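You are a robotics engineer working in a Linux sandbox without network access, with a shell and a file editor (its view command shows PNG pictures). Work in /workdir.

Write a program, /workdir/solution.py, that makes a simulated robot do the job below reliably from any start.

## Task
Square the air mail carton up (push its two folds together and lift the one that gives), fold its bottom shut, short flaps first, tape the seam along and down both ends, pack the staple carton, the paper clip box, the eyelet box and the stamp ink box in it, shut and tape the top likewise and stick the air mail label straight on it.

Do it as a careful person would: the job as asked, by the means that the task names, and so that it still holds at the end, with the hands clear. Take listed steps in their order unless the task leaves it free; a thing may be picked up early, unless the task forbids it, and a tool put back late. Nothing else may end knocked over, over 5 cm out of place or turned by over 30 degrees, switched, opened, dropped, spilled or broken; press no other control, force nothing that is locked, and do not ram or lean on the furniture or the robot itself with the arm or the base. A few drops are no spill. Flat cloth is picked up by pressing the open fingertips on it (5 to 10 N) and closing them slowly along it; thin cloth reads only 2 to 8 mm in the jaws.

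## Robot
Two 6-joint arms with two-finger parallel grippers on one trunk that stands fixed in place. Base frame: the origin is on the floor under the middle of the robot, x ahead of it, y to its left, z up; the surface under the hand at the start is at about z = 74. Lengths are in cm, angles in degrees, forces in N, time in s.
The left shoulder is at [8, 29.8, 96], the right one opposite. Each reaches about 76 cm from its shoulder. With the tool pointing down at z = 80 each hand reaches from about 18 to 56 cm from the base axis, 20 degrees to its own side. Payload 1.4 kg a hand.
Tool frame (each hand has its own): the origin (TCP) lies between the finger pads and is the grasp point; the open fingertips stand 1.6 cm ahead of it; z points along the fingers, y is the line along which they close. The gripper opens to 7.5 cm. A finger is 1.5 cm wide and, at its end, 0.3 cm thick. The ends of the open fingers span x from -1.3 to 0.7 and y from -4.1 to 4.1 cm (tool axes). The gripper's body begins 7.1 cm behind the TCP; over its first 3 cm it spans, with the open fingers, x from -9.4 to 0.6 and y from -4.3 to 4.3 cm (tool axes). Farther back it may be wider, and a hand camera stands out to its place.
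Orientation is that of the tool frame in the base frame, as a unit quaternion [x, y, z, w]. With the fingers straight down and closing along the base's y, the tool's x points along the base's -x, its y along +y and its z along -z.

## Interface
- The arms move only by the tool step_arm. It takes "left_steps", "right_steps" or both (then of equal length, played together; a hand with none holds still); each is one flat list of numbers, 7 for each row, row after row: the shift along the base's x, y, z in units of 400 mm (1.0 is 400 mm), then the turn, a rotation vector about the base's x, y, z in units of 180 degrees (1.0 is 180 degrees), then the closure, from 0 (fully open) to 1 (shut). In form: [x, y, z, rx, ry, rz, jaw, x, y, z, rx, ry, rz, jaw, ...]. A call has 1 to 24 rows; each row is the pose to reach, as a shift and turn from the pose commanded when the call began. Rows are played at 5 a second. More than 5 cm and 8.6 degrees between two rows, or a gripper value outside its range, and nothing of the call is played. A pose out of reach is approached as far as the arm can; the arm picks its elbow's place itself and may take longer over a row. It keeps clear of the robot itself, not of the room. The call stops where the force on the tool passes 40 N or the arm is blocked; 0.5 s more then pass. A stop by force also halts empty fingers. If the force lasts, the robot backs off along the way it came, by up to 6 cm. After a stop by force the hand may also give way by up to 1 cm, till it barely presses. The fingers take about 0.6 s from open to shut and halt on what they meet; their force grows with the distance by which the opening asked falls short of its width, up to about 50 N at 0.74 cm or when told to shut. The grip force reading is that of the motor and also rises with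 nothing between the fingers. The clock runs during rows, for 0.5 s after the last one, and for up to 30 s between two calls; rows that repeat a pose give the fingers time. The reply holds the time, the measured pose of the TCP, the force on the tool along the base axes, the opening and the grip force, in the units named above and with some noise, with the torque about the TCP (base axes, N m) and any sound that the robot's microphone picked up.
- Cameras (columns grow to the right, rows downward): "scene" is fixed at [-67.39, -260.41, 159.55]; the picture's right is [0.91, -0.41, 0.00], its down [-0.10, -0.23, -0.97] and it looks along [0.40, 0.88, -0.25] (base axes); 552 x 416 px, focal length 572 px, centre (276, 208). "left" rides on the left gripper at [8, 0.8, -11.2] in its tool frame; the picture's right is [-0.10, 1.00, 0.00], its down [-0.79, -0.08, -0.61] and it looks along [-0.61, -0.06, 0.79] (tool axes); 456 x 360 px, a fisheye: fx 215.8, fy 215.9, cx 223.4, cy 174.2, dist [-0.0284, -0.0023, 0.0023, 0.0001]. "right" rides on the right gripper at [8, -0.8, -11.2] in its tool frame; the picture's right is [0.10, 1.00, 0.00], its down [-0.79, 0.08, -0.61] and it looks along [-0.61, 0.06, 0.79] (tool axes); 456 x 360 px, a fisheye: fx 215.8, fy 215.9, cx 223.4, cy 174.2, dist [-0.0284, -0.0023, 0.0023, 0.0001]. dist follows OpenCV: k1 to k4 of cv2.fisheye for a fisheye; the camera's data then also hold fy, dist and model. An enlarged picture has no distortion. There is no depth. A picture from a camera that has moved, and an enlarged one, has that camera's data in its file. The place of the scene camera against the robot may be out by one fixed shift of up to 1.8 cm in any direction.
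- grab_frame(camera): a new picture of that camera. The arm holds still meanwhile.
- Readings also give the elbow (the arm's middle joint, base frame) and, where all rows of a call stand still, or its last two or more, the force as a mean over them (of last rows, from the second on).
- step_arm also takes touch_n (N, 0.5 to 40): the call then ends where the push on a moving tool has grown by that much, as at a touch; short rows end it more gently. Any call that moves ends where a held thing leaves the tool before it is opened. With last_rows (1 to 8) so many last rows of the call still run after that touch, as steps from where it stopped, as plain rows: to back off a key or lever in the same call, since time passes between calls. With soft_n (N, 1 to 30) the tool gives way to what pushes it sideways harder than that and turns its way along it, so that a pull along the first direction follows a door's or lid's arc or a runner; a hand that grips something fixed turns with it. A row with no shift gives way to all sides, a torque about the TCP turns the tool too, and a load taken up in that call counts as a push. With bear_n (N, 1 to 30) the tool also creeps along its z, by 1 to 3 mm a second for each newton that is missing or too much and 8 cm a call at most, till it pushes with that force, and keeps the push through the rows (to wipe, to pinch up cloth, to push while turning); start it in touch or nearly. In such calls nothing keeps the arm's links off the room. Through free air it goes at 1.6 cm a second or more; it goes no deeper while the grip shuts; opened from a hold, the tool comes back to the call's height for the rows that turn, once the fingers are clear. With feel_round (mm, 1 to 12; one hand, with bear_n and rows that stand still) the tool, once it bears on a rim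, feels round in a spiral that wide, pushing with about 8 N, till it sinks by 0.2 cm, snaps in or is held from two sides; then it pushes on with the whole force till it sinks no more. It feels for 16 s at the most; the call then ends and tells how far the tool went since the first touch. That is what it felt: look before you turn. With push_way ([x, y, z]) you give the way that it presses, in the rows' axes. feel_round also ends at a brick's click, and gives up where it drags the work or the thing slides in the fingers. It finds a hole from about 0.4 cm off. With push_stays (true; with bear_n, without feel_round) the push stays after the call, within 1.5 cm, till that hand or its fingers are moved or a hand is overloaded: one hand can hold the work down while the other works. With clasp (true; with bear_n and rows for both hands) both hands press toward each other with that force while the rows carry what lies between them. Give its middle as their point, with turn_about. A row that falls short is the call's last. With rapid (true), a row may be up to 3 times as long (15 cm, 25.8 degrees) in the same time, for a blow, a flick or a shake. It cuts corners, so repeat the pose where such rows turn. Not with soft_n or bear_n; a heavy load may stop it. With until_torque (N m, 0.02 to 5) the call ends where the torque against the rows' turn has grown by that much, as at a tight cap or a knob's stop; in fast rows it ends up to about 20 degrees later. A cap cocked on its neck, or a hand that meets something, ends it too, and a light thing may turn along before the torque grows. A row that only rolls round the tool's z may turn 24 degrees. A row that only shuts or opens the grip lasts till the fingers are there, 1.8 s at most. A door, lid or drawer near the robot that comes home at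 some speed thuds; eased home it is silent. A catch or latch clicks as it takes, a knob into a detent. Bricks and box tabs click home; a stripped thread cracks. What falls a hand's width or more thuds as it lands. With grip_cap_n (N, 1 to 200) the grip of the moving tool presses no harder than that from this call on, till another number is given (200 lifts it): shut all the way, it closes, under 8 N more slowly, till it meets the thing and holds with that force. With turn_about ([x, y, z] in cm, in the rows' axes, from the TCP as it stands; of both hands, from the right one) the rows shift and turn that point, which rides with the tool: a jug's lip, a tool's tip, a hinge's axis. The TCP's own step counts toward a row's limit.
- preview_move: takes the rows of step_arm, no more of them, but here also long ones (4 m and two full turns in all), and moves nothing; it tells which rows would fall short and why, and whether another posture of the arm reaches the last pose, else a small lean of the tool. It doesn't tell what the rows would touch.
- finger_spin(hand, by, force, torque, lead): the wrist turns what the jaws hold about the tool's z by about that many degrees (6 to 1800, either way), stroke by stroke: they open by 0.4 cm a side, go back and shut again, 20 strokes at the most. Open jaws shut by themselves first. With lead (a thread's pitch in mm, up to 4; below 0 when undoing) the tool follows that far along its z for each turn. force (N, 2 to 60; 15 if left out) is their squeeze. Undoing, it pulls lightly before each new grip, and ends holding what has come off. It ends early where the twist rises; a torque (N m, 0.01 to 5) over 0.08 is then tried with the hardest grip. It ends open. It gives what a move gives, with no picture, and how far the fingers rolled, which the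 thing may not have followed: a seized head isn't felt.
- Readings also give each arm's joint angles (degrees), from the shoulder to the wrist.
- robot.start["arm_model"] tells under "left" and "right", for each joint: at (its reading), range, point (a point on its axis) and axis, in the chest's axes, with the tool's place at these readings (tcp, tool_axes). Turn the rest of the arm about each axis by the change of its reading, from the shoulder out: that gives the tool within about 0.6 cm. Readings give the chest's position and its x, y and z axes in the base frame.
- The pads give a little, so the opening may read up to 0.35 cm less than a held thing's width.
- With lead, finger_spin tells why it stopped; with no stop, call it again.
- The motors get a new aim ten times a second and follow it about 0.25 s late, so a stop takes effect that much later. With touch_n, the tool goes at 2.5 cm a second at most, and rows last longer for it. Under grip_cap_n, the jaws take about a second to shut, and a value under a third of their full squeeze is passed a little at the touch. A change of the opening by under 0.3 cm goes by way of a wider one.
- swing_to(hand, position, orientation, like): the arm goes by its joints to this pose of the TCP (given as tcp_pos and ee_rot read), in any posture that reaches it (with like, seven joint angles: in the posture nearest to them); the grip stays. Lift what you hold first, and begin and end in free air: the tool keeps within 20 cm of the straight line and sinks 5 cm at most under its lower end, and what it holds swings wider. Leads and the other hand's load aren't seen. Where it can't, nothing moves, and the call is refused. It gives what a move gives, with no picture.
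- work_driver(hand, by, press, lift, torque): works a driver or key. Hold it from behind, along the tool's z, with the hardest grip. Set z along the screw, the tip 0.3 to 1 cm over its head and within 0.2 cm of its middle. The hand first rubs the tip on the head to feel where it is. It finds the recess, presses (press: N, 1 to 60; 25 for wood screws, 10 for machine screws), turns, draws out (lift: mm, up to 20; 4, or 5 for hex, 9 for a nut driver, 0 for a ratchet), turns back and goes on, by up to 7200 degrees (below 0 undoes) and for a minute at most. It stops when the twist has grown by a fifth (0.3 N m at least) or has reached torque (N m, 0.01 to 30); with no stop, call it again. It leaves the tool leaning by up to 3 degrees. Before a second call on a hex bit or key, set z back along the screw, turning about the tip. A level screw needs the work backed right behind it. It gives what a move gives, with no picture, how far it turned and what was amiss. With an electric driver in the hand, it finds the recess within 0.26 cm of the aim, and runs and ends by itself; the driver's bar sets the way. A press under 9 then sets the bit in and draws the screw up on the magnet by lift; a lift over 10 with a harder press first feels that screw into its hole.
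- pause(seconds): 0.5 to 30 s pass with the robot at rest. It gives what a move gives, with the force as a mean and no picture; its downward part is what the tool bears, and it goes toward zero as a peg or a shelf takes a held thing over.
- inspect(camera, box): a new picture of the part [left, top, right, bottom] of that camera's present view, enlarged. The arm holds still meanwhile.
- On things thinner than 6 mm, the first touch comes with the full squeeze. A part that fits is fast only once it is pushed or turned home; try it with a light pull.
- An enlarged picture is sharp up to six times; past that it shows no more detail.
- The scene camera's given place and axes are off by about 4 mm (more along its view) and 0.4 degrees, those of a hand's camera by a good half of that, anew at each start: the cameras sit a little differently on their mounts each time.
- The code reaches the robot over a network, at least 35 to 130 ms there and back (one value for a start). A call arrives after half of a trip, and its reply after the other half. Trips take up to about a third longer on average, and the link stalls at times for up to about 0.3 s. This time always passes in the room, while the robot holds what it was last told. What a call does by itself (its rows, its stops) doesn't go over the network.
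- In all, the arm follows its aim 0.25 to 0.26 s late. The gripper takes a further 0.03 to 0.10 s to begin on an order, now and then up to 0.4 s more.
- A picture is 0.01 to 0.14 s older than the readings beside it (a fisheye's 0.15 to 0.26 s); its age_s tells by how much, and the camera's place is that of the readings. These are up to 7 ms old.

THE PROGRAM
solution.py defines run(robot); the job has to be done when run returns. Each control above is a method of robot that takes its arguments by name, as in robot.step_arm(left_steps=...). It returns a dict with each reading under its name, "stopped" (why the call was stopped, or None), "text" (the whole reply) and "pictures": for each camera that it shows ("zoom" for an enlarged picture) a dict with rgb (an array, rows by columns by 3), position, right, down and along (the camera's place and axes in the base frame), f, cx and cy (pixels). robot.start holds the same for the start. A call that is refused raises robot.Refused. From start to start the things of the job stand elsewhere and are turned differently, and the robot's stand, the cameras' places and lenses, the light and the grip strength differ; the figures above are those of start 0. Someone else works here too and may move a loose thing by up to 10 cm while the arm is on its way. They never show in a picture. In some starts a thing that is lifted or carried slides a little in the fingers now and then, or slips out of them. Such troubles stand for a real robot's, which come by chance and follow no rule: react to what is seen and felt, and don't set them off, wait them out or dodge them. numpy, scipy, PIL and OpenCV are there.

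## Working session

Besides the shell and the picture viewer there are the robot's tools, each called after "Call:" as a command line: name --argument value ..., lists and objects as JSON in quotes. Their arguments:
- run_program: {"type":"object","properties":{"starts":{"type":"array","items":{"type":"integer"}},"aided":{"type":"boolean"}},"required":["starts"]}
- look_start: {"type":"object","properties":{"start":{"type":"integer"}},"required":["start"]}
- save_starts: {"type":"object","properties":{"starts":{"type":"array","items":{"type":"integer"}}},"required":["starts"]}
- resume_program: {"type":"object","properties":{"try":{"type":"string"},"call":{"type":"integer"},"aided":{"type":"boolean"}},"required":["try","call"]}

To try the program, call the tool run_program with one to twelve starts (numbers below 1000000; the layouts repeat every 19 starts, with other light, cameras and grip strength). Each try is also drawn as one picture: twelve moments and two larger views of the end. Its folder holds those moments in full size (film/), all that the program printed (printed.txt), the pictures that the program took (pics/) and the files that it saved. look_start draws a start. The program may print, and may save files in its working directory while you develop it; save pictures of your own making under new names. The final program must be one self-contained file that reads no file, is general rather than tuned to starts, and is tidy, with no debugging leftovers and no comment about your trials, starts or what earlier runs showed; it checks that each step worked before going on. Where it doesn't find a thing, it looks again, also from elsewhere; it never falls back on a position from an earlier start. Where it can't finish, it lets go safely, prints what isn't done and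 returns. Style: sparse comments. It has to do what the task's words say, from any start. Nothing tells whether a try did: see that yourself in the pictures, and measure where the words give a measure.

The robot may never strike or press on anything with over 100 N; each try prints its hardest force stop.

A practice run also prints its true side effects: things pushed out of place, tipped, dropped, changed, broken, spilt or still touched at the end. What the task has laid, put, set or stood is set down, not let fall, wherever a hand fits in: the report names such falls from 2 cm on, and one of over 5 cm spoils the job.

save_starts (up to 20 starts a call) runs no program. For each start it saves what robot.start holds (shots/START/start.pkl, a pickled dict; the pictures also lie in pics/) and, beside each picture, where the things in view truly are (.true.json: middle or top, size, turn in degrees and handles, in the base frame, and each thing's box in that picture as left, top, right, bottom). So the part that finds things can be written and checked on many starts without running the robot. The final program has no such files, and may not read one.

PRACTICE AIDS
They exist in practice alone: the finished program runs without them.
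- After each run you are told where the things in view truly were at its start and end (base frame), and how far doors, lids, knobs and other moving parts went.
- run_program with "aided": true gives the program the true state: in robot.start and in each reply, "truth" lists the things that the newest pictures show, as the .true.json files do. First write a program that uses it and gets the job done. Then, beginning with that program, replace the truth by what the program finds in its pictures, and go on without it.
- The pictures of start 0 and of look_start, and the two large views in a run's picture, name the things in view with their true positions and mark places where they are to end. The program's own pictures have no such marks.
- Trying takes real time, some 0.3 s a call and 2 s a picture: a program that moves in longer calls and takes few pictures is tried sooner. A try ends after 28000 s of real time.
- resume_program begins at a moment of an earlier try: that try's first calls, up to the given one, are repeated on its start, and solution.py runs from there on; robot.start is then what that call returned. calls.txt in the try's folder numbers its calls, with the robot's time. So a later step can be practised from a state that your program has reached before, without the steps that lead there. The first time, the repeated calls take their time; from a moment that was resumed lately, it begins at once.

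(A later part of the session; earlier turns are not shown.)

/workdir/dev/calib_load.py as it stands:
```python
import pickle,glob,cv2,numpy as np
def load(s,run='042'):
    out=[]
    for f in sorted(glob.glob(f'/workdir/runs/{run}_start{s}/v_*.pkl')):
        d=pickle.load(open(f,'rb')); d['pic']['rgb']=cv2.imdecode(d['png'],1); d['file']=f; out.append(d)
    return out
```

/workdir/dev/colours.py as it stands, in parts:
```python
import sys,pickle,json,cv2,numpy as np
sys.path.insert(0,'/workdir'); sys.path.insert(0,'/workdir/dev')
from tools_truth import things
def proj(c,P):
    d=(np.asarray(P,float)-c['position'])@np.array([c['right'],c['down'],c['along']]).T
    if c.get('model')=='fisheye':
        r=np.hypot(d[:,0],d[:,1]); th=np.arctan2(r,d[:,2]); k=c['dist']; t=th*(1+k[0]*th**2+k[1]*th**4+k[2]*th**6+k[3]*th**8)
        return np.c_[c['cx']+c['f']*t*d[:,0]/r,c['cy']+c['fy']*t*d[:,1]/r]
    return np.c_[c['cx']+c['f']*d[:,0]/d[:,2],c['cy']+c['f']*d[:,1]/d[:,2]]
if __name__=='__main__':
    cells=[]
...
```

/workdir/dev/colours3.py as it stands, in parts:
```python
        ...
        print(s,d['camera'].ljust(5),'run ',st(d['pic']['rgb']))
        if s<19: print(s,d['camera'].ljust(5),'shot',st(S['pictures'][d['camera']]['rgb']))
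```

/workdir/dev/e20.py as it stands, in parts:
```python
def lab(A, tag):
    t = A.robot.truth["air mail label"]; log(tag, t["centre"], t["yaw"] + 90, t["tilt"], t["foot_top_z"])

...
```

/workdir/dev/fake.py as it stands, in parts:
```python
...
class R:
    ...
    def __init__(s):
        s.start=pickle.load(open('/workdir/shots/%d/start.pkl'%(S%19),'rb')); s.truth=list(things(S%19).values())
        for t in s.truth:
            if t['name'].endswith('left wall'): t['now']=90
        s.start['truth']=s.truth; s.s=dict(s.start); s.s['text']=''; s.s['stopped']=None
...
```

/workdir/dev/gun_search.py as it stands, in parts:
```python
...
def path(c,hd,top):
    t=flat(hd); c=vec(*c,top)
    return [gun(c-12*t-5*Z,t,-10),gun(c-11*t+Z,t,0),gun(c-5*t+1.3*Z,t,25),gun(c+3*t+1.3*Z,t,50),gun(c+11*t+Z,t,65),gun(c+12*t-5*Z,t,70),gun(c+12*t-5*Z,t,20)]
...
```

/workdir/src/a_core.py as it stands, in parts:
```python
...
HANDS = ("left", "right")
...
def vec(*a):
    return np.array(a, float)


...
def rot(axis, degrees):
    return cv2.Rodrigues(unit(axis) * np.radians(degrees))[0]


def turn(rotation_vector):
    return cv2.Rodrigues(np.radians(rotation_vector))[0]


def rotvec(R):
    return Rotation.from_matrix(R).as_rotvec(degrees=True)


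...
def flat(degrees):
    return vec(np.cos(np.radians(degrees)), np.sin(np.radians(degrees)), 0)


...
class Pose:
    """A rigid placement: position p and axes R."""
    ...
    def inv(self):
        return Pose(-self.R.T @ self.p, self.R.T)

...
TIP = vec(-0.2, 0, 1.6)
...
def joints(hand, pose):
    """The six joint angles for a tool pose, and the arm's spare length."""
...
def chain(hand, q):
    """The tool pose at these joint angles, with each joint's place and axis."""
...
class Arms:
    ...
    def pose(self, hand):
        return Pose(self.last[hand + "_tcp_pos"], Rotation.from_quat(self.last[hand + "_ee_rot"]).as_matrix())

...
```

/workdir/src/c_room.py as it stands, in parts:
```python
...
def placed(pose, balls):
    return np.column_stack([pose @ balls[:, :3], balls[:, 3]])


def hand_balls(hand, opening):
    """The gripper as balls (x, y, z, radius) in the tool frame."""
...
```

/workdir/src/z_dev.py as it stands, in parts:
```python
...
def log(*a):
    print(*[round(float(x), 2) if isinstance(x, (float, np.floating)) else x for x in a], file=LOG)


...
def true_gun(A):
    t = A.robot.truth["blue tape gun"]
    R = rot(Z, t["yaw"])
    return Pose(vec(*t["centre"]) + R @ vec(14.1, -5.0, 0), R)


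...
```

View /workdir/pics/m.png

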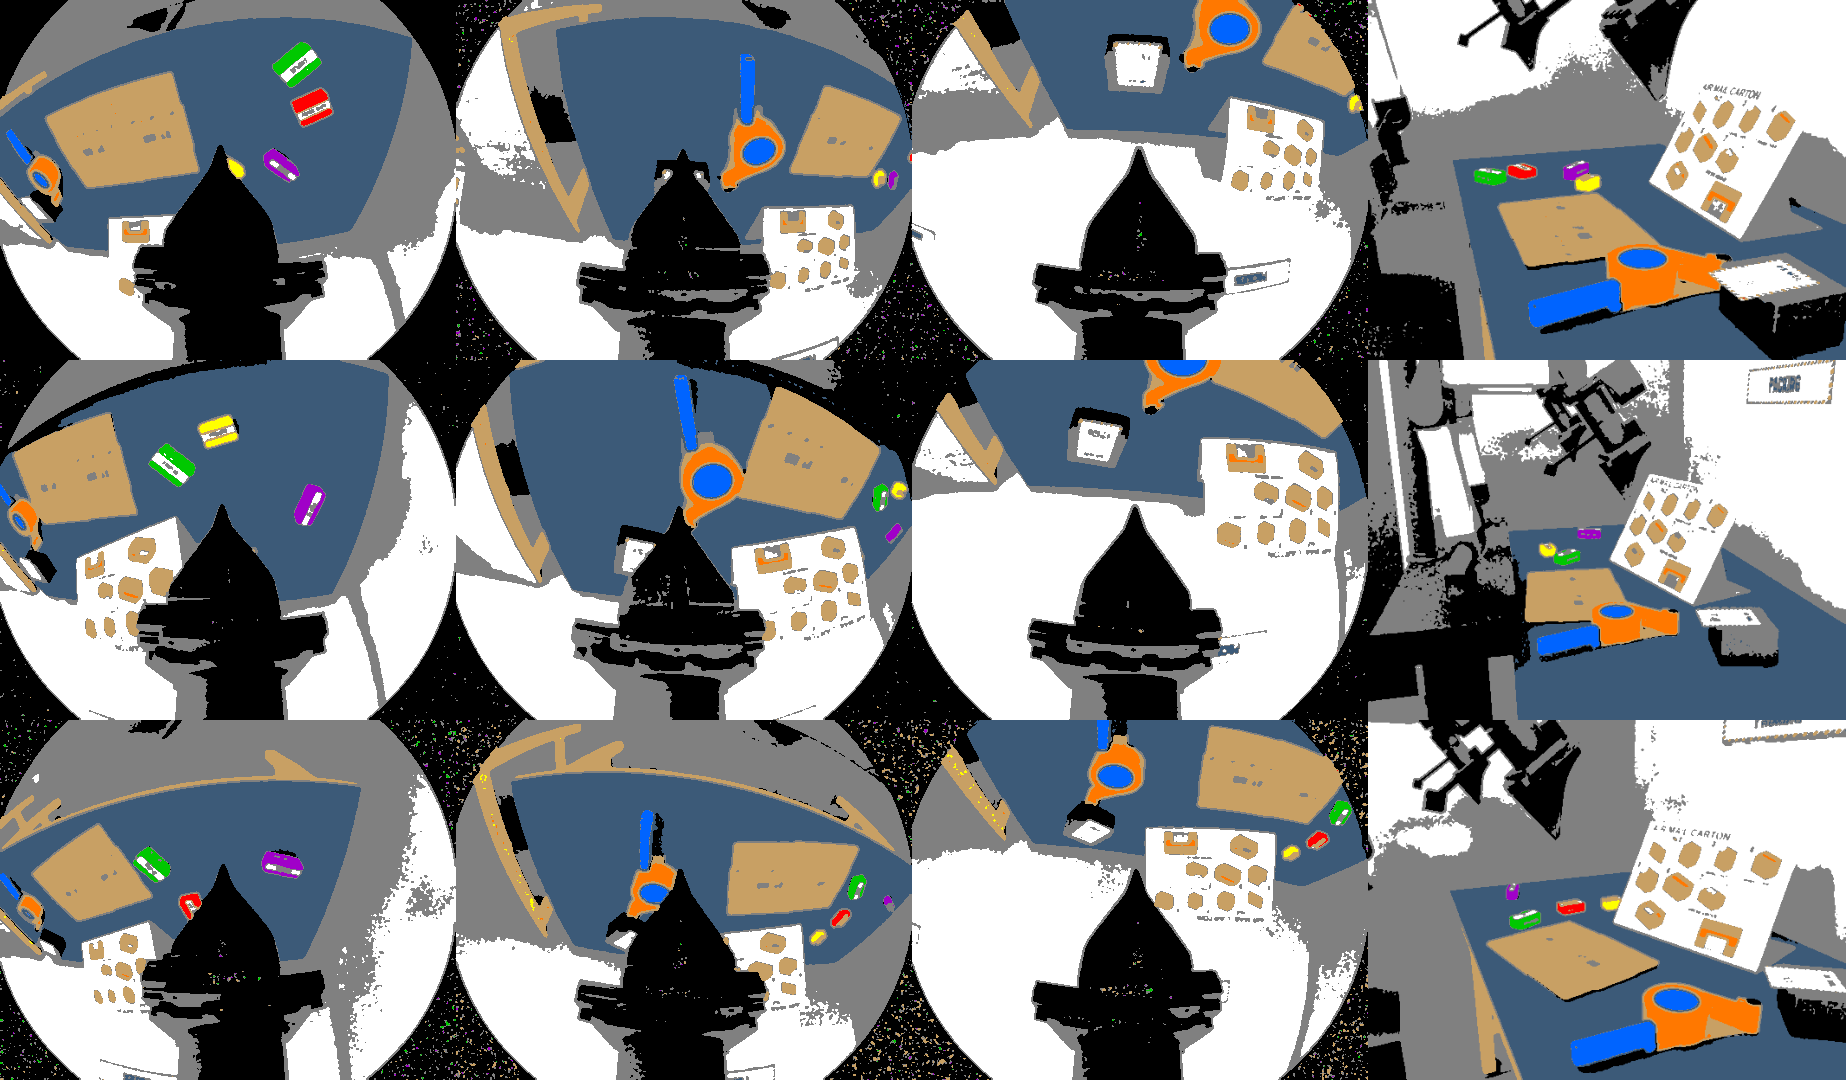

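```bash
cd /workdir && cat > src/d_things.py <<'E'


# ---------------------------------------------------------------- the things, as sets of boxes

LENGTH, WIDTH, CARD, FLAP = 21.0, 14.0, 0.38, 7.1
BOXES = {"staple carton": ("green", (7.5, 4.5, 3.0)), "stamp ink box": ("purple", (8.5, 3.4, 3.4)),
         "paper clip box": ("red", (7.0, 5.0, 2.4)), "eyelet box": ("yellow", (5.5, 4.0, 2.8))}


def box(middle, size, R=np.eye(3)):
    """A box as the 3 x 4 map of the cube from -1 to 1."""
    return np.column_stack([R * np.array(size) / 2, middle])


def drum(middle, radius, height, count):
    half = np.pi / count / 2
    return [box(middle, (2 * radius * np.cos(half), 2 * radius * np.sin(half), height), rot(Z, 180 * k / count))
            for k in range(count)]


def carton_boxes(shape):
    """x runs along the seam, z from the bottom to the top.

    Shape: the corners' angle, then the angles of the bottom and of the top flaps, long and short by turns."""
    a, b = vec(-LENGTH / 2, -WIDTH / 2, 0), vec(LENGTH / 2, -WIDTH / 2, 0)
    side = WIDTH * flat(180 - shape[0])
    corners = [a, b, b + side, a + side]
    boxes = []
    for k in range(4):
        along = corners[(k + 1) % 4] - corners[k]
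        length = np.linalg.norm(along)
        along = along / length
        out, hinge = vec(along[1], -along[0], 0), 4.65 if k % 2 else 5.05
        middle = corners[k] + along * length / 2 + out * CARD / 2
        boxes.append(box(middle, (length + 0.3, CARD, 2 * hinge), np.column_stack([along, out, Z])))
        for up, angle in ((-Z, shape[1 + k]), (Z, shape[5 + k])):
            c, s = np.cos(np.radians(angle)), np.sin(np.radians(angle))
            way = c * up - s * out
            boxes.append(box(middle + hinge * up + way * FLAP / 2, (length - 0.2, CARD, FLAP),
                             np.column_stack([along, c * out + s * up, way])))
    return boxes


def gun_boxes(_):
    """The origin is the roller's middle; x runs from the handle to it and y toward the roll."""
    return drum((-10.8, 5.75, 0), 5.5, 4.8, 10) + [box((-23.45, 3.3, 0), (12.1, 2.2, 3.4))]


def feeder_boxes(_):
    """The origin is the label's middle; x runs from its free end into the feeder."""
    return [box((0, 0, 0), (11.4, 7.6, 0.05)), box((2.6, 0, -3.8), (11.8, 12.0, 7.5))]


def poster_boxes(shape):
    """The origin is the middle of its foot; x points behind it. Shape: width, length, lean."""
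    R = rot(Y, shape[2])
    return [box(R[:, 2] * shape[1] / 2, (0.3, shape[0], shape[1]), R)]


class Thing:
    """A pose, a shape that sets its boxes, and each box's colour."""

    def __init__(self, build, colours, pose=Pose(), shape=()):
        self.build, self.colours, self.pose, self.shape = build, np.array(colours), pose, np.array(shape, float)

    def at(self, pose=None, shape=None):
        return Thing(self.build, self.colours, pose or self.pose, self.shape if shape is None else shape)

    def boxes(self):
        boxes = self.pose.R @ np.array(self.build(self.shape))
        boxes[:, :, 3] += self.pose.p
        return boxes

    def stepped(self, step):
        return self.at(Pose(self.pose.p + step[:3], turn(step[3:6]) @ self.pose.R), self.shape + step[6:])


def small_box(name):
    colour, size = BOXES[name]
    return Thing(lambda _: [box((0, 0, size[2] / 2), size)], [colour])


CARTON = Thing(carton_boxes, ["card"] * 12, shape=[90] + [0] * 8)
GUN = Thing(gun_boxes, ["orange"] * 10 + ["blue"])
FEEDER = Thing(feeder_boxes, ["white", "black"])
POSTER = Thing(poster_boxes, ["white"], shape=(42, 31, 30))
E
cat > src/e_eyes.py <<'E'


# ---------------------------------------------------------------- fitting things to pictures

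EDGES = np.array([np.roll((0, a, b), k) for k in range(3) for a in (-1, 1) for b in (-1, 1)], float)
EDGE_WAYS = np.repeat(np.eye(3), 4, axis=0)


def shades(rgb):
    """Warmth, greenness and lightness of each pixel, as logarithms."""
    r, g, b = np.moveaxis(np.log(cv2.GaussianBlur(rgb.astype(np.float32), (0, 0), 0.8) + 6), 2, 0)
    return r - b, g - (r + b) / 2, (r + g + b) / 3


def colour_cast(rgb):
    warm, green, light = shades(rgb)
    cast = (-0.06, 0.02)
    for _ in range(3):
        grey = (np.abs(warm - cast[0]) < 0.17) & (np.abs(green - cast[1]) < 0.08) & (light > 3.3)
        weight = np.exp(light[grey]) ** 2
        cast = [np.average(shade[grey], weights=weight) for shade in (warm, green)]
    return cast


def entry(boxes, eye, rays):
    """How far along each ray each box begins; infinite where it is missed."""
    inverse = np.linalg.inv(boxes[:, :, :3])
    start = np.einsum("bij,bj->bi", inverse, eye - boxes[:, :, 3])
    way = np.einsum("bij,nj->nbi", inverse, rays) + 1e-12
    near, far = (-np.sign(way) - start) / way, (np.sign(way) - start) / way
    near, far = near.max(axis=2), far.min(axis=2)
    return np.where((near < far) & (far > 0), near, np.inf)


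class View:
    """A picture, its colour classes, its camera, and the balls that may hide things from it."""

    def __init__(self, picture, cast, balls):
        self.lens, self.balls = picture, balls
        self.pose = Pose(picture["position"], np.column_stack([picture[k] for k in ("right", "down", "along")]))
        self.rgb = picture["rgb"].astype(np.float32)
        warm, green, light = shades(picture["rgb"])
        warm, green = warm - cast[0], green - cast[1]
        table = (warm < -0.18) & (warm > -0.6) & (np.abs(green) < 0.1) & (light > 3.3)
        level = np.median(light[table]) if table.sum() > 300 else 4.4
        lit, plain = light > 2.9, np.abs(green) < 0.12
        self.masks = {"table": table & (light > level - 0.6),
                      "card": lit & (warm > 0.2) & (green < 0.06 + 0.2 * warm),
                      "orange": lit & (warm > 0.8) & (green > -0.08) & (green < 0.22 * warm),
                      "yellow": (warm > 0.55) & (green > 0.25 * warm) & (light > level - 0.7),
                      "green": lit & (green > 0.16) & (warm < 0.15), "purple": lit & (green < -0.16) & (warm < 0.05),
                      "red": lit & (green < -0.16) & (warm > 0.35), "blue": lit & (warm < -0.62),
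                      "white": (light > level + 0.2) & (np.abs(warm) < 0.35),
                      "black": plain & (light < level - 0.25) & (np.abs(warm + 0.1) < 0.25)}

    def pixels(self, points):
        x, y, z = np.moveaxis((points - self.pose.p) @ self.pose.R, -1, 0)
        lens = self.lens
        if lens.get("model") == "fisheye":
            r = np.hypot(x, y) + 1e-9
            angle = np.minimum(np.arctan2(r, z), 1.5)
            scale = angle * np.polyval([*lens["dist"][::-1], 1], angle ** 2) / r
        else:
            scale = 1 / np.maximum(z, 1e-3)
        return np.stack([lens["cx"] + lens["f"] * x * scale, lens["cy"] + lens["f"] * y * scale], -1)

    def rays(self, pixels):
        lens = self.lens
        xy = (np.array(pixels, float) - (lens["cx"], lens["cy"])) / lens["f"]
        r = np.linalg.norm(xy, axis=-1, keepdims=True) + 1e-9
        angle = np.arctan(r)
        if lens.get("model") == "fisheye":
            for _ in range(4):
                angle = r / np.polyval([*lens["dist"][::-1], 1], angle ** 2)
        return np.concatenate([xy / r * np.sin(angle), np.cos(angle)], -1) @ self.pose.R.T

    def read(self, image, pixels):
        pixels = pixels.astype(np.float32)
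        return cv2.remap(image.astype(np.float32), pixels[..., 0], pixels[..., 1], cv2.INTER_LINEAR,
                         borderMode=cv2.BORDER_REPLICATE)

    def shows(self, points):
        """Which points lie in the picture with no part of the robot before them."""
        pixels, rays = self.pixels(points), points - self.pose.p
        depth = np.linalg.norm(rays, axis=1)
        inside = np.all((pixels > 2) & (pixels < np.array(self.rgb.shape[1::-1]) - 3), axis=1)
        if self.lens.get("model") == "fisheye":
            inside &= np.linalg.norm(pixels - (self.lens["cx"], self.lens["cy"]), axis=1) < 218
        offsets = self.balls[:, :3] - self.pose.p
        along = (rays / depth[:, None]) @ offsets.T
        hit = ((offsets ** 2).sum(axis=1) - along ** 2 < self.balls[:, 3] ** 2) & (along > 0) & (along < depth[:, None] + 1)
        return inside & ~hit.any(axis=1)

    def outline(self, thing, spacing):
        """Points on the thing's visible outline: box number, place in that box, point, and one pixel outward."""
        boxes, eye = thing.boxes(), self.pose.p
        seen_from = np.einsum("bij,bj->bi", np.linalg.inv(boxes[:, :, :3]), eye - boxes[:, :, 3])
        which, edge = np.nonzero((seen_from[:, None] * EDGES > 1).sum(axis=2) == 1)
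        ways = np.einsum("nij,nj->ni", boxes[which, :, :3], EDGE_WAYS[edge])
        rays = np.einsum("nij,nj->ni", boxes[which, :, :3], EDGES[edge]) + boxes[which, :, 3] - eye
        span = 2 * self.lens["f"] * np.linalg.norm(np.cross(ways, rays), axis=1) / (rays ** 2).sum(axis=1)
        count = np.minimum(np.round(span / spacing + 0.1), 40).astype(int)
        t = np.concatenate([(2 * np.arange(n) + 1) / max(n, 1) - 1 for n in count] + [[]])
        which, edge, ways = (np.repeat(a, count, axis=0) for a in (which, edge, ways))
        local = EDGES[edge] + t[:, None] * EDGE_WAYS[edge]
        arms = np.einsum("nij,nj->ni", boxes[which, :, :3], local)
        points = arms + boxes[which, :, 3]
        out = np.cross(ways, points - eye)
        out *= (np.sign((out * arms).sum(axis=1)) * np.linalg.norm(points - eye, axis=1)
                / self.lens["f"] / np.linalg.norm(out, axis=1))[:, None]
        hits = entry(boxes, eye, points + 0.7 * out - eye)
        alike = thing.colours[which][:, None] == thing.colours
        keep = ~(np.isfinite(hits) & (alike | (hits < 1))).any(axis=1) & self.shows(points)
        return which[keep], local[keep], points[keep], out[keep]

    def edges(self, colours, points, out, reach):
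        """How many pixels outward each point's colour ends; not a number where no end is found."""
        steps = np.arange(-reach - 4, reach + 5)
        pixels = self.pixels(points[:, None] + steps[:, None] * out[:, None])
        inside = np.zeros(pixels.shape[:2])
        for colour in set(colours):
            inside[colours == colour] = self.read(self.masks[colour], pixels[colours == colour])
        sums = np.cumsum(inside, axis=1)
        drop = (2 * sums[:, 3:-5] - sums[:, :-8] - sums[:, 6:-2]) / 3
        best = np.argmax(drop * (1 - 0.35 * np.abs(steps[4:-4]) / reach), axis=1)
        rows = np.arange(len(points))
        rgb = self.read(self.rgb, pixels)[rows[:, None], best[:, None] + np.arange(8)]
        near, far = rgb[:, :2].mean(axis=1), rgb[:, 6:].mean(axis=1)
        share = np.einsum("nki,ni->nk", rgb[:, 1:7] - far[:, None], near - far) / (((near - far) ** 2).sum(axis=1)[:, None] + 1)
        found = steps[4:-4][best] - 3.5 + np.clip(share, -0.2, 1.2).sum(axis=1)
        good = (drop[rows, best] > 0.55) & self.shows(points + (found + 2)[:, None] * out)
        return np.where(good, found, np.nan)
E
cat > dev/cal1.py <<'E'
import sys,glob
sys.path.insert(0,'/workdir/dev')
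for f in sorted(glob.glob('/workdir/src/[a-e]*.py')): exec(open(f).read())
from calib_load import *
np.set_printoptions(precision=2,suppress=True,linewidth=200)
def true_things(T):
    out={}
    t=T['inside']; y=t['yaw']
    R=np.column_stack([flat(y+180),Z,flat(y+90)])
    f=T['front bottom flap']['centre']; g=T['left wall']['centre']
    out['carton']=CARTON.at(Pose(vec(*t['top'][:2],74.38+7)+4.5*flat(y+90),R),[T['left wall']['now']]+[0]*8)
    t=T['blue tape gun']; R=rot(Z,t['yaw']); out['gun']=GUN.at(Pose(vec(*t['centre'])+R@vec(14.1,-5,0),R))
    t=T['air mail label']; out['feeder']=FEEDER.at(Pose(t['centre'],rot(Z,t['yaw']+90)))
    for n in BOXES:
        if n in T: t=T[n]; out[n]=small_box(n).at(Pose((*t['centre'][:2],74),rot(Z,t['yaw'])))
    return out
MOUNT={}
for h in HANDS:
    st=pickle.load(open('/workdir/shots/4/start.pkl','rb')); c=st['pictures'][h]
    MOUNT[h]=Pose(st[h+'_tcp_pos'],Rotation.from_quat(st[h+'_ee_rot']).as_matrix()).inv()@Pose(c['position'],np.column_stack([c['right'],c['down'],c['along']]))
def view_of(d,cast):
    h=d['camera']; v=View(d['pic'],cast,np.zeros((0,4)))
    if h in HANDS:
        v.tool=v.pose@MOUNT[h].inv(); B=hand_balls(h,0); B=B[B[:,0]<2]+(0,0,0,.35); v.balls=placed(v.tool,B)
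    v.given=v.pose
    return v
def draw(v,things,reach=4,k=2):
    im=cv2.resize(v.rgb.astype(np.uint8)[:,:,::-1],None,fx=k,fy=k,interpolation=cv2.INTER_CUBIC)
    for t in things:
        w,l,P,o=v.outline(t,4)
        if not len(w): continue
        e=v.edges(t.colours[w],P,o,reach)
        for p,x in zip(v.pixels(P),e): cv2.circle(im,tuple(int(a) for a in ((p+.5)*k-.5)*16),16,(0,255,0) if abs(x)<1.2 else (0,0,255) if np.isnan(x) else (0,255,255),-1,cv2.LINE_AA,4)
    return im
def fit_cam(v,things):
    for reach in (24,18,12,8,5,4,3,3):
        J,r=[],[]
        for t in things:
            w,l,P,o=v.outline(t,5)
            if not len(w): continue
            e=v.edges(t.colours[w],P,o,reach); ok=np.isfinite(e); n=(o/(o**2).sum(1)[:,None])[ok]
            J.append(-np.hstack([n,np.radians(np.cross(P[ok]-v.pose.p,n))])); r.append(e[ok])
        J,r=np.vstack(J),np.concatenate(r); x=np.zeros(6); x0=np.r_[v.pose.p-v.given.p,rotvec(v.pose.R@v.given.R.T)]; W=np.diag(1/vec(2,2,2,5,5,5)**2)
        for s in (2,1,.6,.4,.3):
            wt=1/(1+((r-J@x)/max(s*reach*.6,.6))**2)**2/2
            H=J.T@(J*wt[:,None])+W; x=np.linalg.solve(H,J.T@(wt*r)-W@x0)
        v.pose=Pose(v.pose.p+x[:3],turn(x[3:])@v.pose.R)
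    return np.r_[v.pose.p-v.given.p,rotvec(v.pose.R@v.given.R.T)],H,(abs(r)<1.2).sum(),len(r)
if __name__=='__main__':
    D=load(4); T=true_things(D[-1]['truth']); ims=[]
    casts={c:colour_cast(next(d for d in D if d['camera']==c)['pic']['rgb']) for c in ('scene',*HANDS)}; print(casts)
    for d in [D[0],D[1],D[2],D[5]]:
        v=view_of(d,casts[d['camera']]); print(d['camera'],fit_cam(v,T.values())[::2]); ims.append(draw(v,T.values())[:720,:912])
    cv2.imwrite('/workdir/pics/m.png',np.vstack([np.hstack(ims[:2]),np.hstack(ims[2:])]))
E
python3 dev/cal1.py
```

```text
{'scene': [np.float32(0.018184623), np.float32(0.015427755)], 'left': [np.float32(0.06032755), np.float32(0.004281581)], 'right': [np.float32(0.0034554391), np.float32(0.017468384)]}
scene (array([-1.06, -1.98, -0.22, -0.25, -0.39, -0.3 ]), np.int64(208))
left (array([ 0.11,  1.22, -0.05, -0.44,  1.61, -3.16]), np.int64(199))
right (array([-0.5 , -0.14, -1.34,  0.82, -0.13, -2.46]), np.int64(127))
right (array([-0.54,  1.01, -0.76,  0.48,  0.06, -3.32]), np.int64(96))
```

View /workdir/pics/m.png

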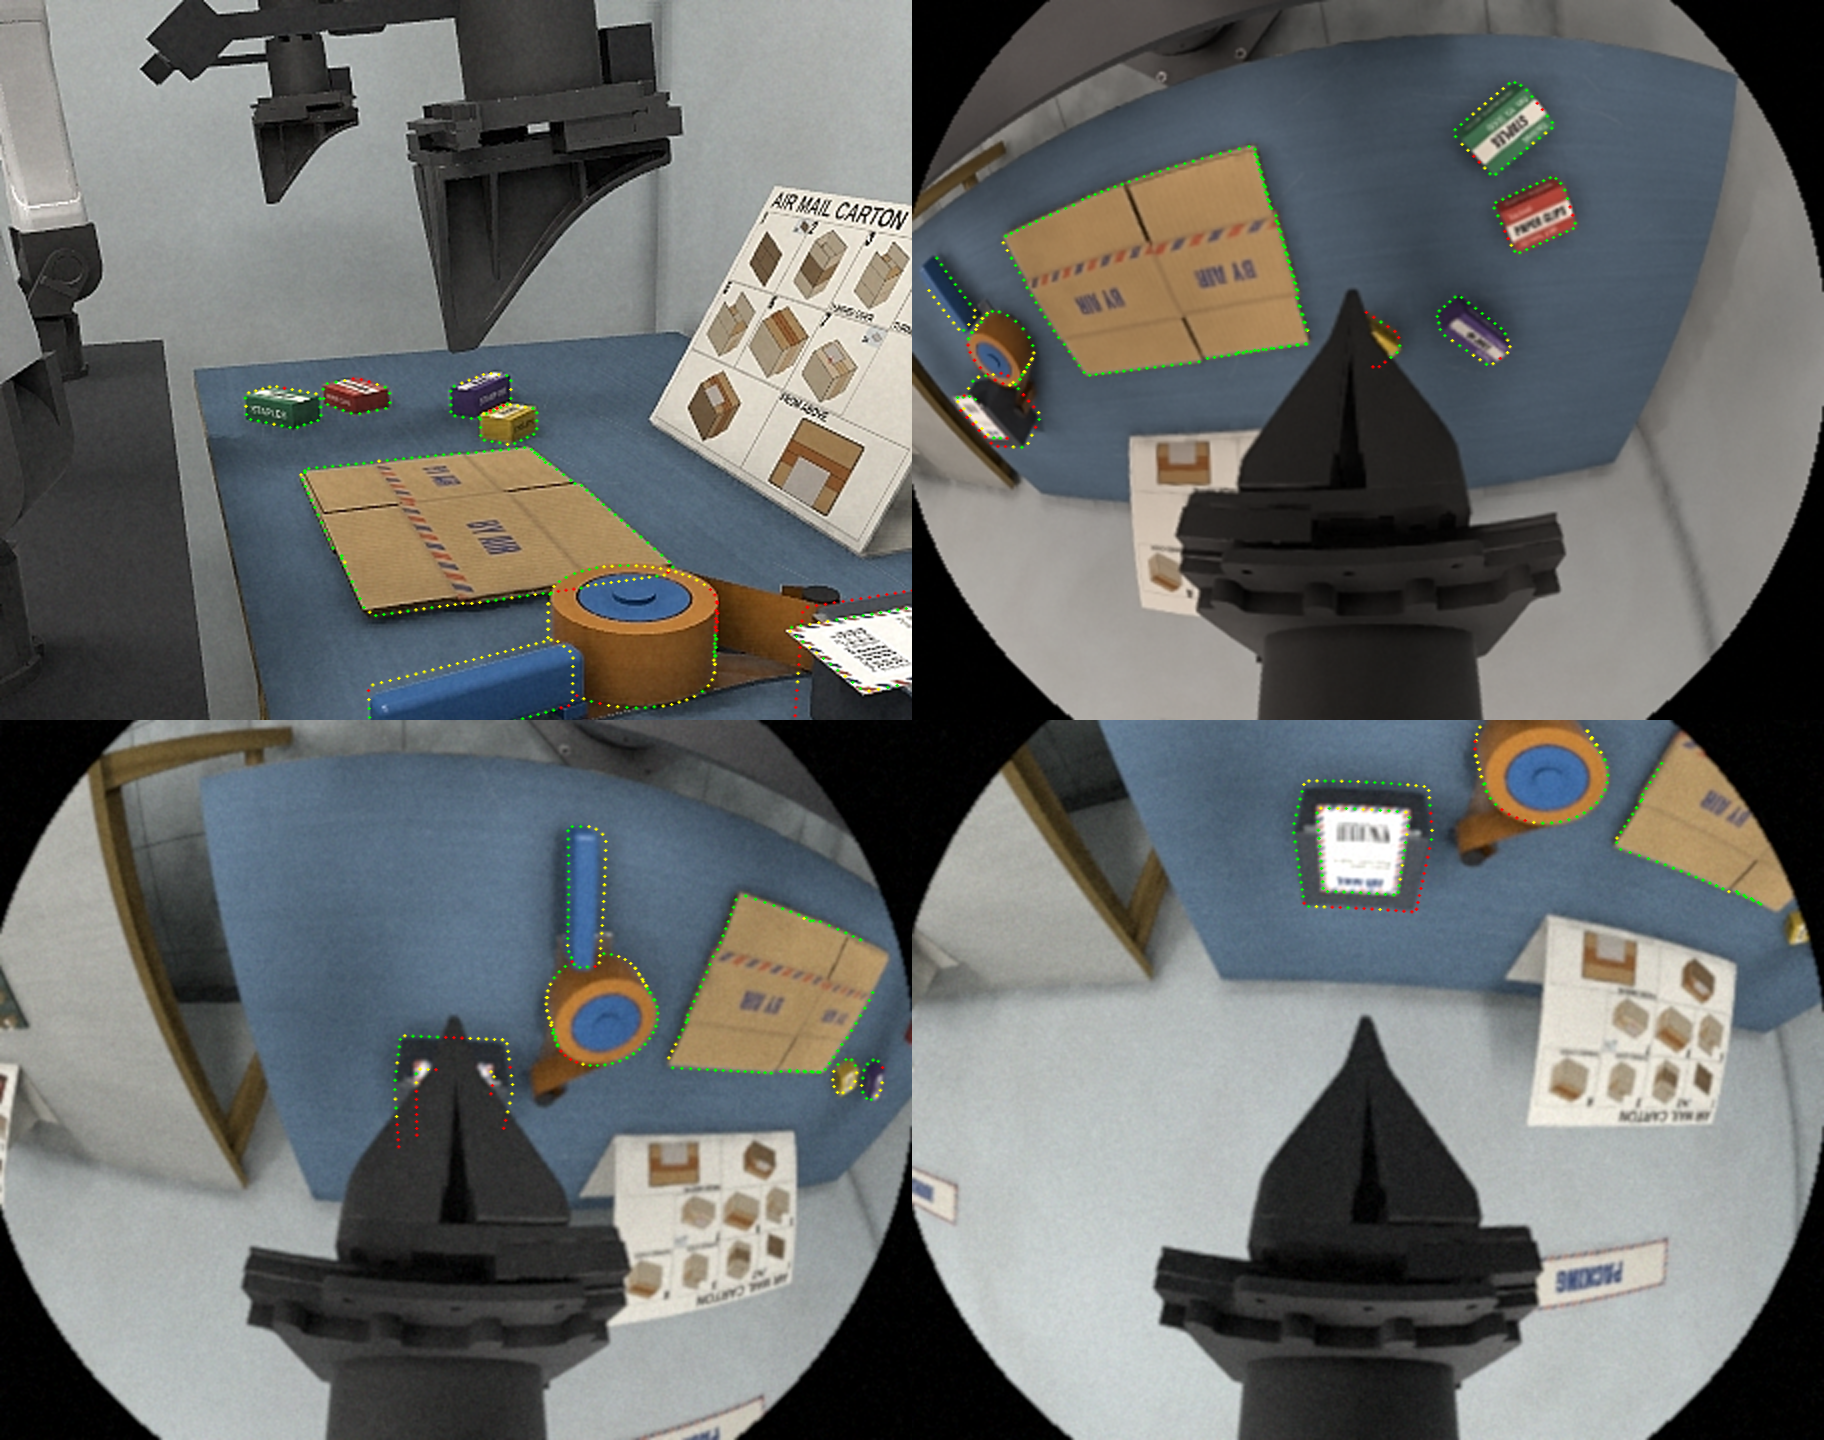

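```bash
cd /workdir && python3 - <<'E'
import re
s=open('src/e_eyes.py').read()
s=s.replace('''"black": plain & (light < level - 0.25) & (np.abs(warm + 0.1) < 0.25)}''','''"black": plain & (light < level - 0.45) & (np.abs(warm) < 0.16) | ~lit}''')
s=s.replace('''        good = (drop[rows, best] > 0.55) & self.shows(points + (found + 2)[:, None] * out)
''','''        beyond = self.read(self.masks["black"], pixels)[rows[:, None], best[:, None] + np.arange(5, 8)].mean(axis=1)
        good = (drop[rows, best] > 0.55) & ((beyond < 0.5) | (colours == "white"))
        good &= self.shows(points + (found + 2)[:, None] * out)
''')
open('src/e_eyes.py','w').write(s)
E
cat > dev/cal2.py <<'E'
from cal1 import *
out={}
for s in (4,6,9,42):
    D=load(s); T=true_things(D[-1]['truth']); T['feeder']=Thing(lambda _:feeder_boxes(0)[:1],['white'],T['feeder'].pose); gun=T.pop('gun')
    casts={c:colour_cast(next(d for d in D if d['camera']==c)['pic']['rgb']) for c in ('scene',*HANDS)}
    out[s]=[]
    for d in D:
        v=view_of(d,casts[d['camera']])
        try: x,H,n,m=fit_cam(v,T.values())
        except Exception as e: print('fail',e); continue
        h=d['camera']; sd=np.sqrt(np.diag(np.linalg.inv(H)))
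        if h in HANDS:
            true=v.pose@MOUNT[h].inv(); q=joints(h,v.tool)[0]
            out[s].append(dict(h=h,q=q,x=x,H=H,n=n,m=m,cam=v.given.p,file=d['file']))
            if s==4: print(s,h[0],d['tag'][:3],q.round(),'tip',true@TIP-v.tool@TIP,'rot(tool)',v.tool.R.T@x[3:],'sd %.1f %.1f'%(sd[:3].max(),sd[3:].max()),n,m)
        else: print(s,'scene',x,n,m)
pickle.dump(out,open('/workdir/dev/cal2.pkl','wb'))
E
cd dev && time python3 cal2.py
```

```text
4 scene [-0.74 -2.04  0.22 -0.29  0.23 -0.32] 169 200
4 l hom [ 14.  -6. 101.  78.  88.  14.] tip [-0.2   0.61 -0.24] rot(tool) [0.87 1.8  3.01] sd 0.3 0.5 173 192
4 r hom [-14.  -6. 101.  78.  91. -14.] tip [ 0.18 -0.91 -0.46] rot(tool) [-0.24  0.73  2.  ] sd 0.8 1.1 68 80
4 scene [-0.75 -2.02  0.28 -0.31  0.28 -0.34] 168 199
4 l out [  9. -11. 101.  54.  85.   7.] tip [-0.22  0.72 -0.45] rot(tool) [0.47 2.4  2.5 ] sd 1.1 1.5 101 118
4 r out [-10. -10.  99.  55.  95.  -8.] tip [ 0.16  0.4  -0.69] rot(tool) [1.96 0.99 2.89] sd 0.8 0.9 59 63
4 scene [-0.77 -2.    0.1  -0.27  0.12 -0.31] 166 202
4 l in [-13. -19. 109.  59.  68.  32.] tip [ 0.29  0.48 -0.24] rot(tool) [0.59 2.62 1.66] sd 0.6 0.8 102 104
4 r in [ 14. -19. 108.  59. 112. -31.] tip [ 0.24 -0.8  -0.79] rot(tool) [-0.1   0.63  2.74] sd 0.4 0.6 113 140
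4 l hom [ 14.  -7. 101.  78.  88.  14.] tip [-0.19  0.46 -0.24] rot(tool) [1.01 1.7  3.29] sd 0.3 0.5 171 193
4 l cal [-10.  33.  82.  61.  83.  20.] tip [0.29 0.67 0.12] rot(tool) [0.49 2.75 2.56] sd 0.3 0.5 193 208
4 l cal [ 21.  11. 103.  52.  42.  65.] tip [ 0.27 -0.38 -0.18] rot(tool) [1.73 0.89 0.75] sd 0.4 0.7 86 100
4 l cal [ 14. -10. 132.  26.  40. -72.] tip [ 0.34  0.17 -0.72] rot(tool) [-2.18  0.22 -0.06] sd 0.3 0.5 176 179
4 l cal [-73. -14. 144.   3. 151.  62.] tip [0.79 0.61 0.27] rot(tool) [0.5  0.69 5.61] sd 0.5 0.5 134 135
4 l cal [-2. 33. 77. 69. 38. 20.] tip [ 0.1  -0.29 -0.16] rot(tool) [-0.54  1.84  1.24] sd 0.6 0.7 94 96
4 l cal [ -24.   10.  120.   36.   90. -102.] tip [ 0.06  0.5  -0.18] rot(tool) [-4.5  -1.17  2.64] sd 0.4 0.8 105 107
4 l cal [ 20. -14. 126.  60.  37.  39.] tip [ 0.34  0.4  -0.2 ] rot(tool) [1.49 1.71 0.95] sd 0.4 0.5 113 123
4 l cal [-74. -12. 147. -10. 150.  55.] tip [ 0.58  0.15 -0.13] rot(tool) [-0.23  1.2   6.09] sd 1.0 1.0 87 87
4 l cal [-1. 34. 84. 60. 54. 24.] tip [ 0.21  0.29 -0.12] rot(tool) [0.5  2.2  1.66] sd 0.3 0.5 140 162
4 l cal [-46.   4. 104.  45.  83. -31.] tip [ 0.37  1.21 -0.51] rot(tool) [-2.73  2.23  2.8 ] sd 0.3 0.6 127 129
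4 l cal [ 17.  -5. 133.  13.  47. -92.] tip [-0.29 -0.06 -1.09] rot(tool) [-1.76  0.37  0.83] sd 0.7 1.1 155 159
4 l cal [-48.  44.  47.  72. 106.  52.] tip [ 0.44  0.27 -0.19] rot(tool) [1.28 2.67 3.86] sd 0.6 0.9 95 95
4 l cal [10. 26. 96. 60. 33. 97.] tip [ 0.24 -0.24 -0.07] rot(tool) [ 1.59 -0.13  0.81] sd 0.4 0.5 73 74
4 l cal [-16.   1. 126.  37.  67. -93.] tip [-0.18  0.53 -0.48] rot(tool) [-3.1  -0.98  1.53] sd 0.4 0.7 124 125
4 l cal [-29.   2. 126.  31.  98. -21.] tip [-0.    1.22 -0.05] rot(tool) [-1.46  2.21  3.41] sd 0.1 0.2 181 192
4 l cal [-50.  10. 127.  -5. 127.  56.] tip [ 0.5   0.32 -0.31] rot(tool) [0.86 1.59 5.02] sd 0.5 0.7 95 95
4 l hom [ 13.  -6. 101.  78.  89.  13.] tip [-0.16  0.49 -0.24] rot(tool) [0.78 1.85 3.39] sd 0.3 0.5 172 191
4 r hom [-14.  -7. 101.  78.  92. -14.] tip [ 0.12 -0.65 -0.94] rot(tool) [-0.48 -0.03  1.92] sd 0.6 0.9 73 85
4 r cal [ 30.  21. 105.  21. 100.  84.] tip [-0.26 -0.79 -0.51] rot(tool) [ 0.44 -1.39  1.86] sd 0.7 1.3 95 96
4 r cal [ 34.   6. 113.  31. 122.  23.] tip [ 0.31 -0.7  -0.37] rot(tool) [1.73 0.64 3.39] sd 0.4 0.5 158 173
4 r cal [ 13. -11. 113.  51.  96.  -7.] tip [-0.01 -0.54 -0.59] rot(tool) [0.3  0.62 2.34] sd 0.3 0.5 123 165
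4 r cal [ 38.  12. 103.  56.  75.  40.] tip [ 0.2  -0.91 -0.3 ] rot(tool) [ 1.36 -0.23  1.99] sd 0.4 0.7 150 159
4 r cal [ -2.  10.  96.  62. 110. -81.] tip [-0.63 -0.26 -0.8 ] rot(tool) [ 0.29 -0.33  1.95] sd 0.3 0.7 72 102
4 r cal [ 50.  10. 115.  24.  73. -26.] tip [ 0.49 -1.21 -0.57] rot(tool) [-0.08  1.03  2.05] sd 0.4 0.8 107 130
4 r cal [ 41. -13. 150. -20.  97.  91.] tip [ 0.26 -0.24 -0.59] rot(tool) [ 1.93 -1.36  2.18] sd 0.5 0.6 135 144
4 r cal [ 72. -23. 149.  19.  39. -29.] tip [ 0.59 -1.09 -0.77] rot(tool) [ 1.21 -0.35  0.96] sd 0.9 0.9 60 64
4 r cal [ 48.  -2. 127.  11.  98.  56.] tip [ 0.07 -0.46 -0.68] rot(tool) [ 2.14 -0.5   2.18] sd 0.2 0.3 195 213
4 r cal [-31.   4. 146.  39. 140.  35.] tip [ 0.24  0.24 -1.31] rot(tool) [-0.46 -0.13  1.61] sd 0.3 0.6 71 75
4 r cal [ 19. -21. 125.  54. 102. -77.] tip [-0.19 -0.92 -1.11] rot(tool) [0.02 0.1  2.23] sd 0.8 1.2 70 88
4 r cal [ 23. -33. 135.  38. 105.  91.] tip [ 0.16 -0.62 -0.65] rot(tool) [ 1.14 -1.61  2.5 ] sd 1.2 1.6 96 98
4 r cal [ 26.  22.  86.  48. 122.  27.] tip [ 0.42 -0.64 -0.48] rot(tool) [1.54 0.51 3.46] sd 0.4 0.6 173 185
4 r cal [ 38.  27.  90.  44.  86. -61.] tip [ 0.19 -0.95 -0.46] rot(tool) [-0.65  1.06  2.39] sd 0.7 1.3 81 100
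4 r cal [ 62.  26.  83.  55.  62. -55.] tip [ 0.58 -0.86 -0.55] rot(tool) [-0.69  0.87  1.47] sd 1.1 1.7 157 162
4 r cal [46. 25. 79. 59. 94. 44.] tip [ 0.2  -0.63 -0.45] rot(tool) [2.08 0.17 2.28] sd 0.2 0.4 217 229
4 r hom [-13.  -6. 100.  78.  92. -13.] tip [ 0.13 -0.54 -1.01] rot(tool) [-0.47 -0.19  1.75] sd 0.6 0.8 71 88
6 scene [ 1.07 -1.23 -1.12  0.71 -0.67  0.02] 112 134
6 scene [ 0.99 -1.31 -1.45  0.82 -0.89  0.07] 115 137
6 scene [ 0.94 -1.22 -1.38  0.79 -0.79  0.  ] 114 135
9 scene [-0.47  0.46 -1.62  0.38 -1.07  0.08] 127 179
9 scene [-0.51  0.49 -1.61  0.37 -1.08  0.06] 128 180
9 scene [-0.52  0.46 -1.39  0.31 -0.96  0.05] 129 179
42 scene [-0.62 -0.83 -0.78  0.73 -0.35  0.67] 84 109
42 scene [-0.69 -0.85 -1.01  0.74 -0.52  0.71] 86 111
42 scene [-0.6  -0.92 -1.11  0.77 -0.57  0.76] 85 110
real	0m7.611s
user	0m7.617s
sys	0m0.132s
```

```bash
cd /workdir/dev && cat > cal3.py <<'E'
from cal1 import *
O=pickle.load(open('cal2.pkl','rb'))
def grav(h,q):
    P,pl,ax=chain(h,q)
    masses=[(1,(pl[1]+pl[2])/2,1.4),(2,(pl[2]+pl[3])/2,1.0),(3,(pl[3]+pl[4])/2,.45),(4,P@(-4.4,0,-14),.4),(5,P@(-3,0,-8),.55)]
    return np.array([sum(ax[j]@np.cross((c-pl[j])/100,-9.81*m*Z) for k,c,m in masses if k>=j) for j in range(6)])
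def tw(cam,place,axis): return np.r_[np.radians(np.cross(axis,cam-place)),axis]
def cols(d,kinds):
    h,q,cam=d['h'],d['q'],d['cam']; P,pl,ax=chain(h,q); J=np.array([tw(cam,pl[j],ax[j]) for j in range(6)]); g=grav(h,q); C=[];S=[]
    for k in kinds:
        if k=='off': C+=list(J); S+=[3]*6
        if k=='mount': C+=[np.r_[a,0,0,0] for a in P.R.T]+[np.r_[0,0,0,a] for a in P.R.T]; S+=[.3]*3+[.4]*3
        if k=='base': C+=[np.r_[a,0,0,0] for a in np.eye(3)]+[tw(cam,pl[0],a) for a in (X,Y)]; S+=[.5]*3+[1]*2
        if k=='grav': C+=list(J[1:]*g[1:,None]); S+=[.5,.5,2,2,5]
        if k=='sign': C+=list(J[1:]*np.tanh(g[1:,None]/.05)); S+=[1]*5
        if k=='sin': C+=list(J*np.sin(np.radians(q))[:,None])+list(J*np.cos(np.radians(q))[:,None]); S+=[2]*12
        if k=='lin': C+=list(J*np.radians(q-vec(0,0,100,45,90,0))[:,None]); S+=[2]*6
        if k=='toolrot': C+=[tw(cam,P.p,a) for a in P.R.T]; S+=[3]*3
        if k=='worldrot': C+=[tw(cam,P.p,a) for a in np.eye(3)]; S+=[3]*3
        if k=='world': C+=[np.r_[a,0,0,0] for a in np.eye(3)]; S+=[1]*3
    return np.array(C).T,np.array(S)
def fit(kinds,show=False):
    tot=[];tips=[];rots=[]
    for s,L in O.items():
        for h in HANDS:
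            V=[d for d in L if d['h']==h and d['n']>60 and d['n']>.7*d['m']]
            A=[];b=[];Cs=[]
            for d in V:
                C,S=cols(d,kinds); cov=np.linalg.inv(d['H'])+np.diag(vec(.05,.05,.05,.1,.1,.1)**2); W=np.linalg.inv(np.linalg.cholesky(cov)); A.append(W@C); b.append(W@d['x']); Cs.append(C)
            A=np.vstack(A+[np.diag(1/S)]); b=np.concatenate(b+[0*S]); e=np.linalg.lstsq(A,b,rcond=None)[0]; r=(A@e-b)[:6*len(V)]
            tot.append(np.sqrt((r**2).sum()/(len(r)-len(S)*.7)))
            for d,C in zip(V,Cs):
                x=d['x']-C@e; P=chain(h,d['q'])[0]; tips.append(x[:3]+np.radians(np.cross(x[3:],P@TIP-d['cam']))); rots.append(x[3:])
            if show: print(s,h[0],len(V),e)
    print(kinds,np.array(tot),'tip rms',np.sqrt((np.array(tips)**2).mean(0)),'rot',np.sqrt((np.array(rots)**2).mean(0)))
if __name__=='__main__':
    for k in (['mount'],['off','mount'],['toolrot','world','mount'],['off','mount','base'],['off','grav','mount'],['off','sign','mount'],['off','sin','mount'],['off','lin','mount'],['off','grav','sign','mount'],['off','grav','lin','mount'],['off','grav','sin','mount'],['off','grav','base','mount'],['off','grav','toolrot','mount'],['off','grav','sign','sin','base','mount']): fit(k)
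    fit(['off','grav','mount'],True)
E
python3 cal3.py
```

```text
['mount'] [6.26 4.9  7.22 7.73 1.73 4.26 6.48 4.25] tip rms [0.46 0.57 0.49] rot [1.29 1.58 0.64]
['off', 'mount'] [2.41 1.67 3.04 2.98 1.44 1.91 2.5  1.61] tip rms [0.38 0.37 0.32] rot [0.53 0.71 0.45]
['toolrot', 'world', 'mount'] [5.51 2.79 6.36 6.45 1.46 3.7  5.51 2.4 ] tip rms [0.52 0.5  0.43] rot [1.29 1.58 0.58]
['off', 'mount', 'base'] [1.04 1.16 1.65 1.15 1.14 1.05 1.16 0.94] tip rms [0.24 0.27 0.25] rot [0.31 0.61 0.33]
['off', 'grav', 'mount'] [2.05 1.58 2.97 2.69 1.36 1.76 2.38 1.57] tip rms [0.35 0.37 0.3 ] rot [0.57 0.68 0.45]
['off', 'sign', 'mount'] [2.21 1.65 3.05 2.95 1.45 1.87 2.44 1.62] tip rms [0.36 0.37 0.33] rot [0.55 0.69 0.46]
['off', 'sin', 'mount'] [1.63 1.54 2.29 2.45 1.32 1.76 1.78 1.45] tip rms [0.32 0.34 0.31] rot [0.53 0.73 0.43]
['off', 'lin', 'mount'] [1.66 1.6  2.53 2.59 1.36 1.76 1.88 1.48] tip rms [0.33 0.35 0.31] rot [0.54 0.77 0.44]
['off', 'grav', 'sign', 'mount'] [2.08 1.54 3.01 2.71 1.38 1.69 2.37 1.6 ] tip rms [0.35 0.37 0.3 ] rot [0.57 0.68 0.44]
['off', 'grav', 'lin', 'mount'] [1.61 1.55 2.39 2.57 1.3  1.59 1.8  1.49] tip rms [0.32 0.34 0.3 ] rot [0.55 0.74 0.44]
['off', 'grav', 'sin', 'mount'] [1.57 1.41 2.25 2.44 1.24 1.63 1.75 1.45] tip rms [0.31 0.33 0.3 ] rot [0.54 0.71 0.43]
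['off', 'grav', 'base', 'mount'] [0.97 1.09 1.51 1.   1.04 1.02 1.14 0.93] tip rms [0.25 0.26 0.24] rot [0.29 0.62 0.32]
['off', 'grav', 'toolrot', 'mount'] [2.07 1.59 3.   2.72 1.38 1.78 2.41 1.59] tip rms [0.35 0.37 0.31] rot [0.57 0.68 0.45]
['off', 'grav', 'sign', 'sin', 'base', 'mount'] [0.91 1.02 1.37 0.98 0.97 0.8  1.07 0.85] tip rms [0.23 0.25 0.22] rot [0.3  0.58 0.26]
4 l 21 [ 0.24  0.91 -1.82  3.03  0.52  3.26 -0.03  0.06  0.75 -0.44 -8.98 -0.37  0.2   0.4  -0.01  0.   -0.03]
4 r 19 [-0.81 -0.3   0.12  0.71 -0.45  1.52  0.06 -0.02  0.87  0.41 -0.61  0.14 -0.14  0.38  0.09 -0.43  0.08]
6 l 18 [ 1.28  1.05 -3.37  3.71 -0.77  2.65 -0.02  0.32  0.31  0.49 -5.93 -0.3   0.2   0.42  0.21 -0.2  -0.04]
6 r 20 [-1.52  1.41 -1.21  2.25  1.5  -2.42 -0.04  0.04  0.75 -1.29 -0.02 -0.05  0.18  0.47  0.3  -0.4  -0.11]
9 l 20 [ 0.44 -1.58  0.75 -0.64 -0.39  0.61  0.1   0.05  0.39  0.3  -0.95  0.17  0.04 -0.6   0.05 -0.37  0.  ]
9 r 21 [ 0.28 -2.2   0.41 -1.86 -0.18 -2.78  0.12  0.21 -0.18  0.6   4.11  0.58 -0.11 -0.27 -0.3  -0.54 -0.02]
42 l 21 [ 0.41  2.   -1.82  2.93  0.51  3.37 -0.05 -0.02  0.47 -0.87  0.8   0.03  0.25  0.18 -0.   -0.42 -0.03]
42 r 20 [-0.76  0.51  0.98  0.59 -0.38  1.98  0.01 -0.23  0.7  -0.1   0.8  -0.08  0.07 -0.29 -0.11 -0.17  0.01]
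['off', 'grav', 'mount'] [2.05 1.58 2.97 2.69 1.36 1.76 2.38 1.57] tip rms [0.35 0.37 0.3 ] rot [0.57 0.68 0.45]
```

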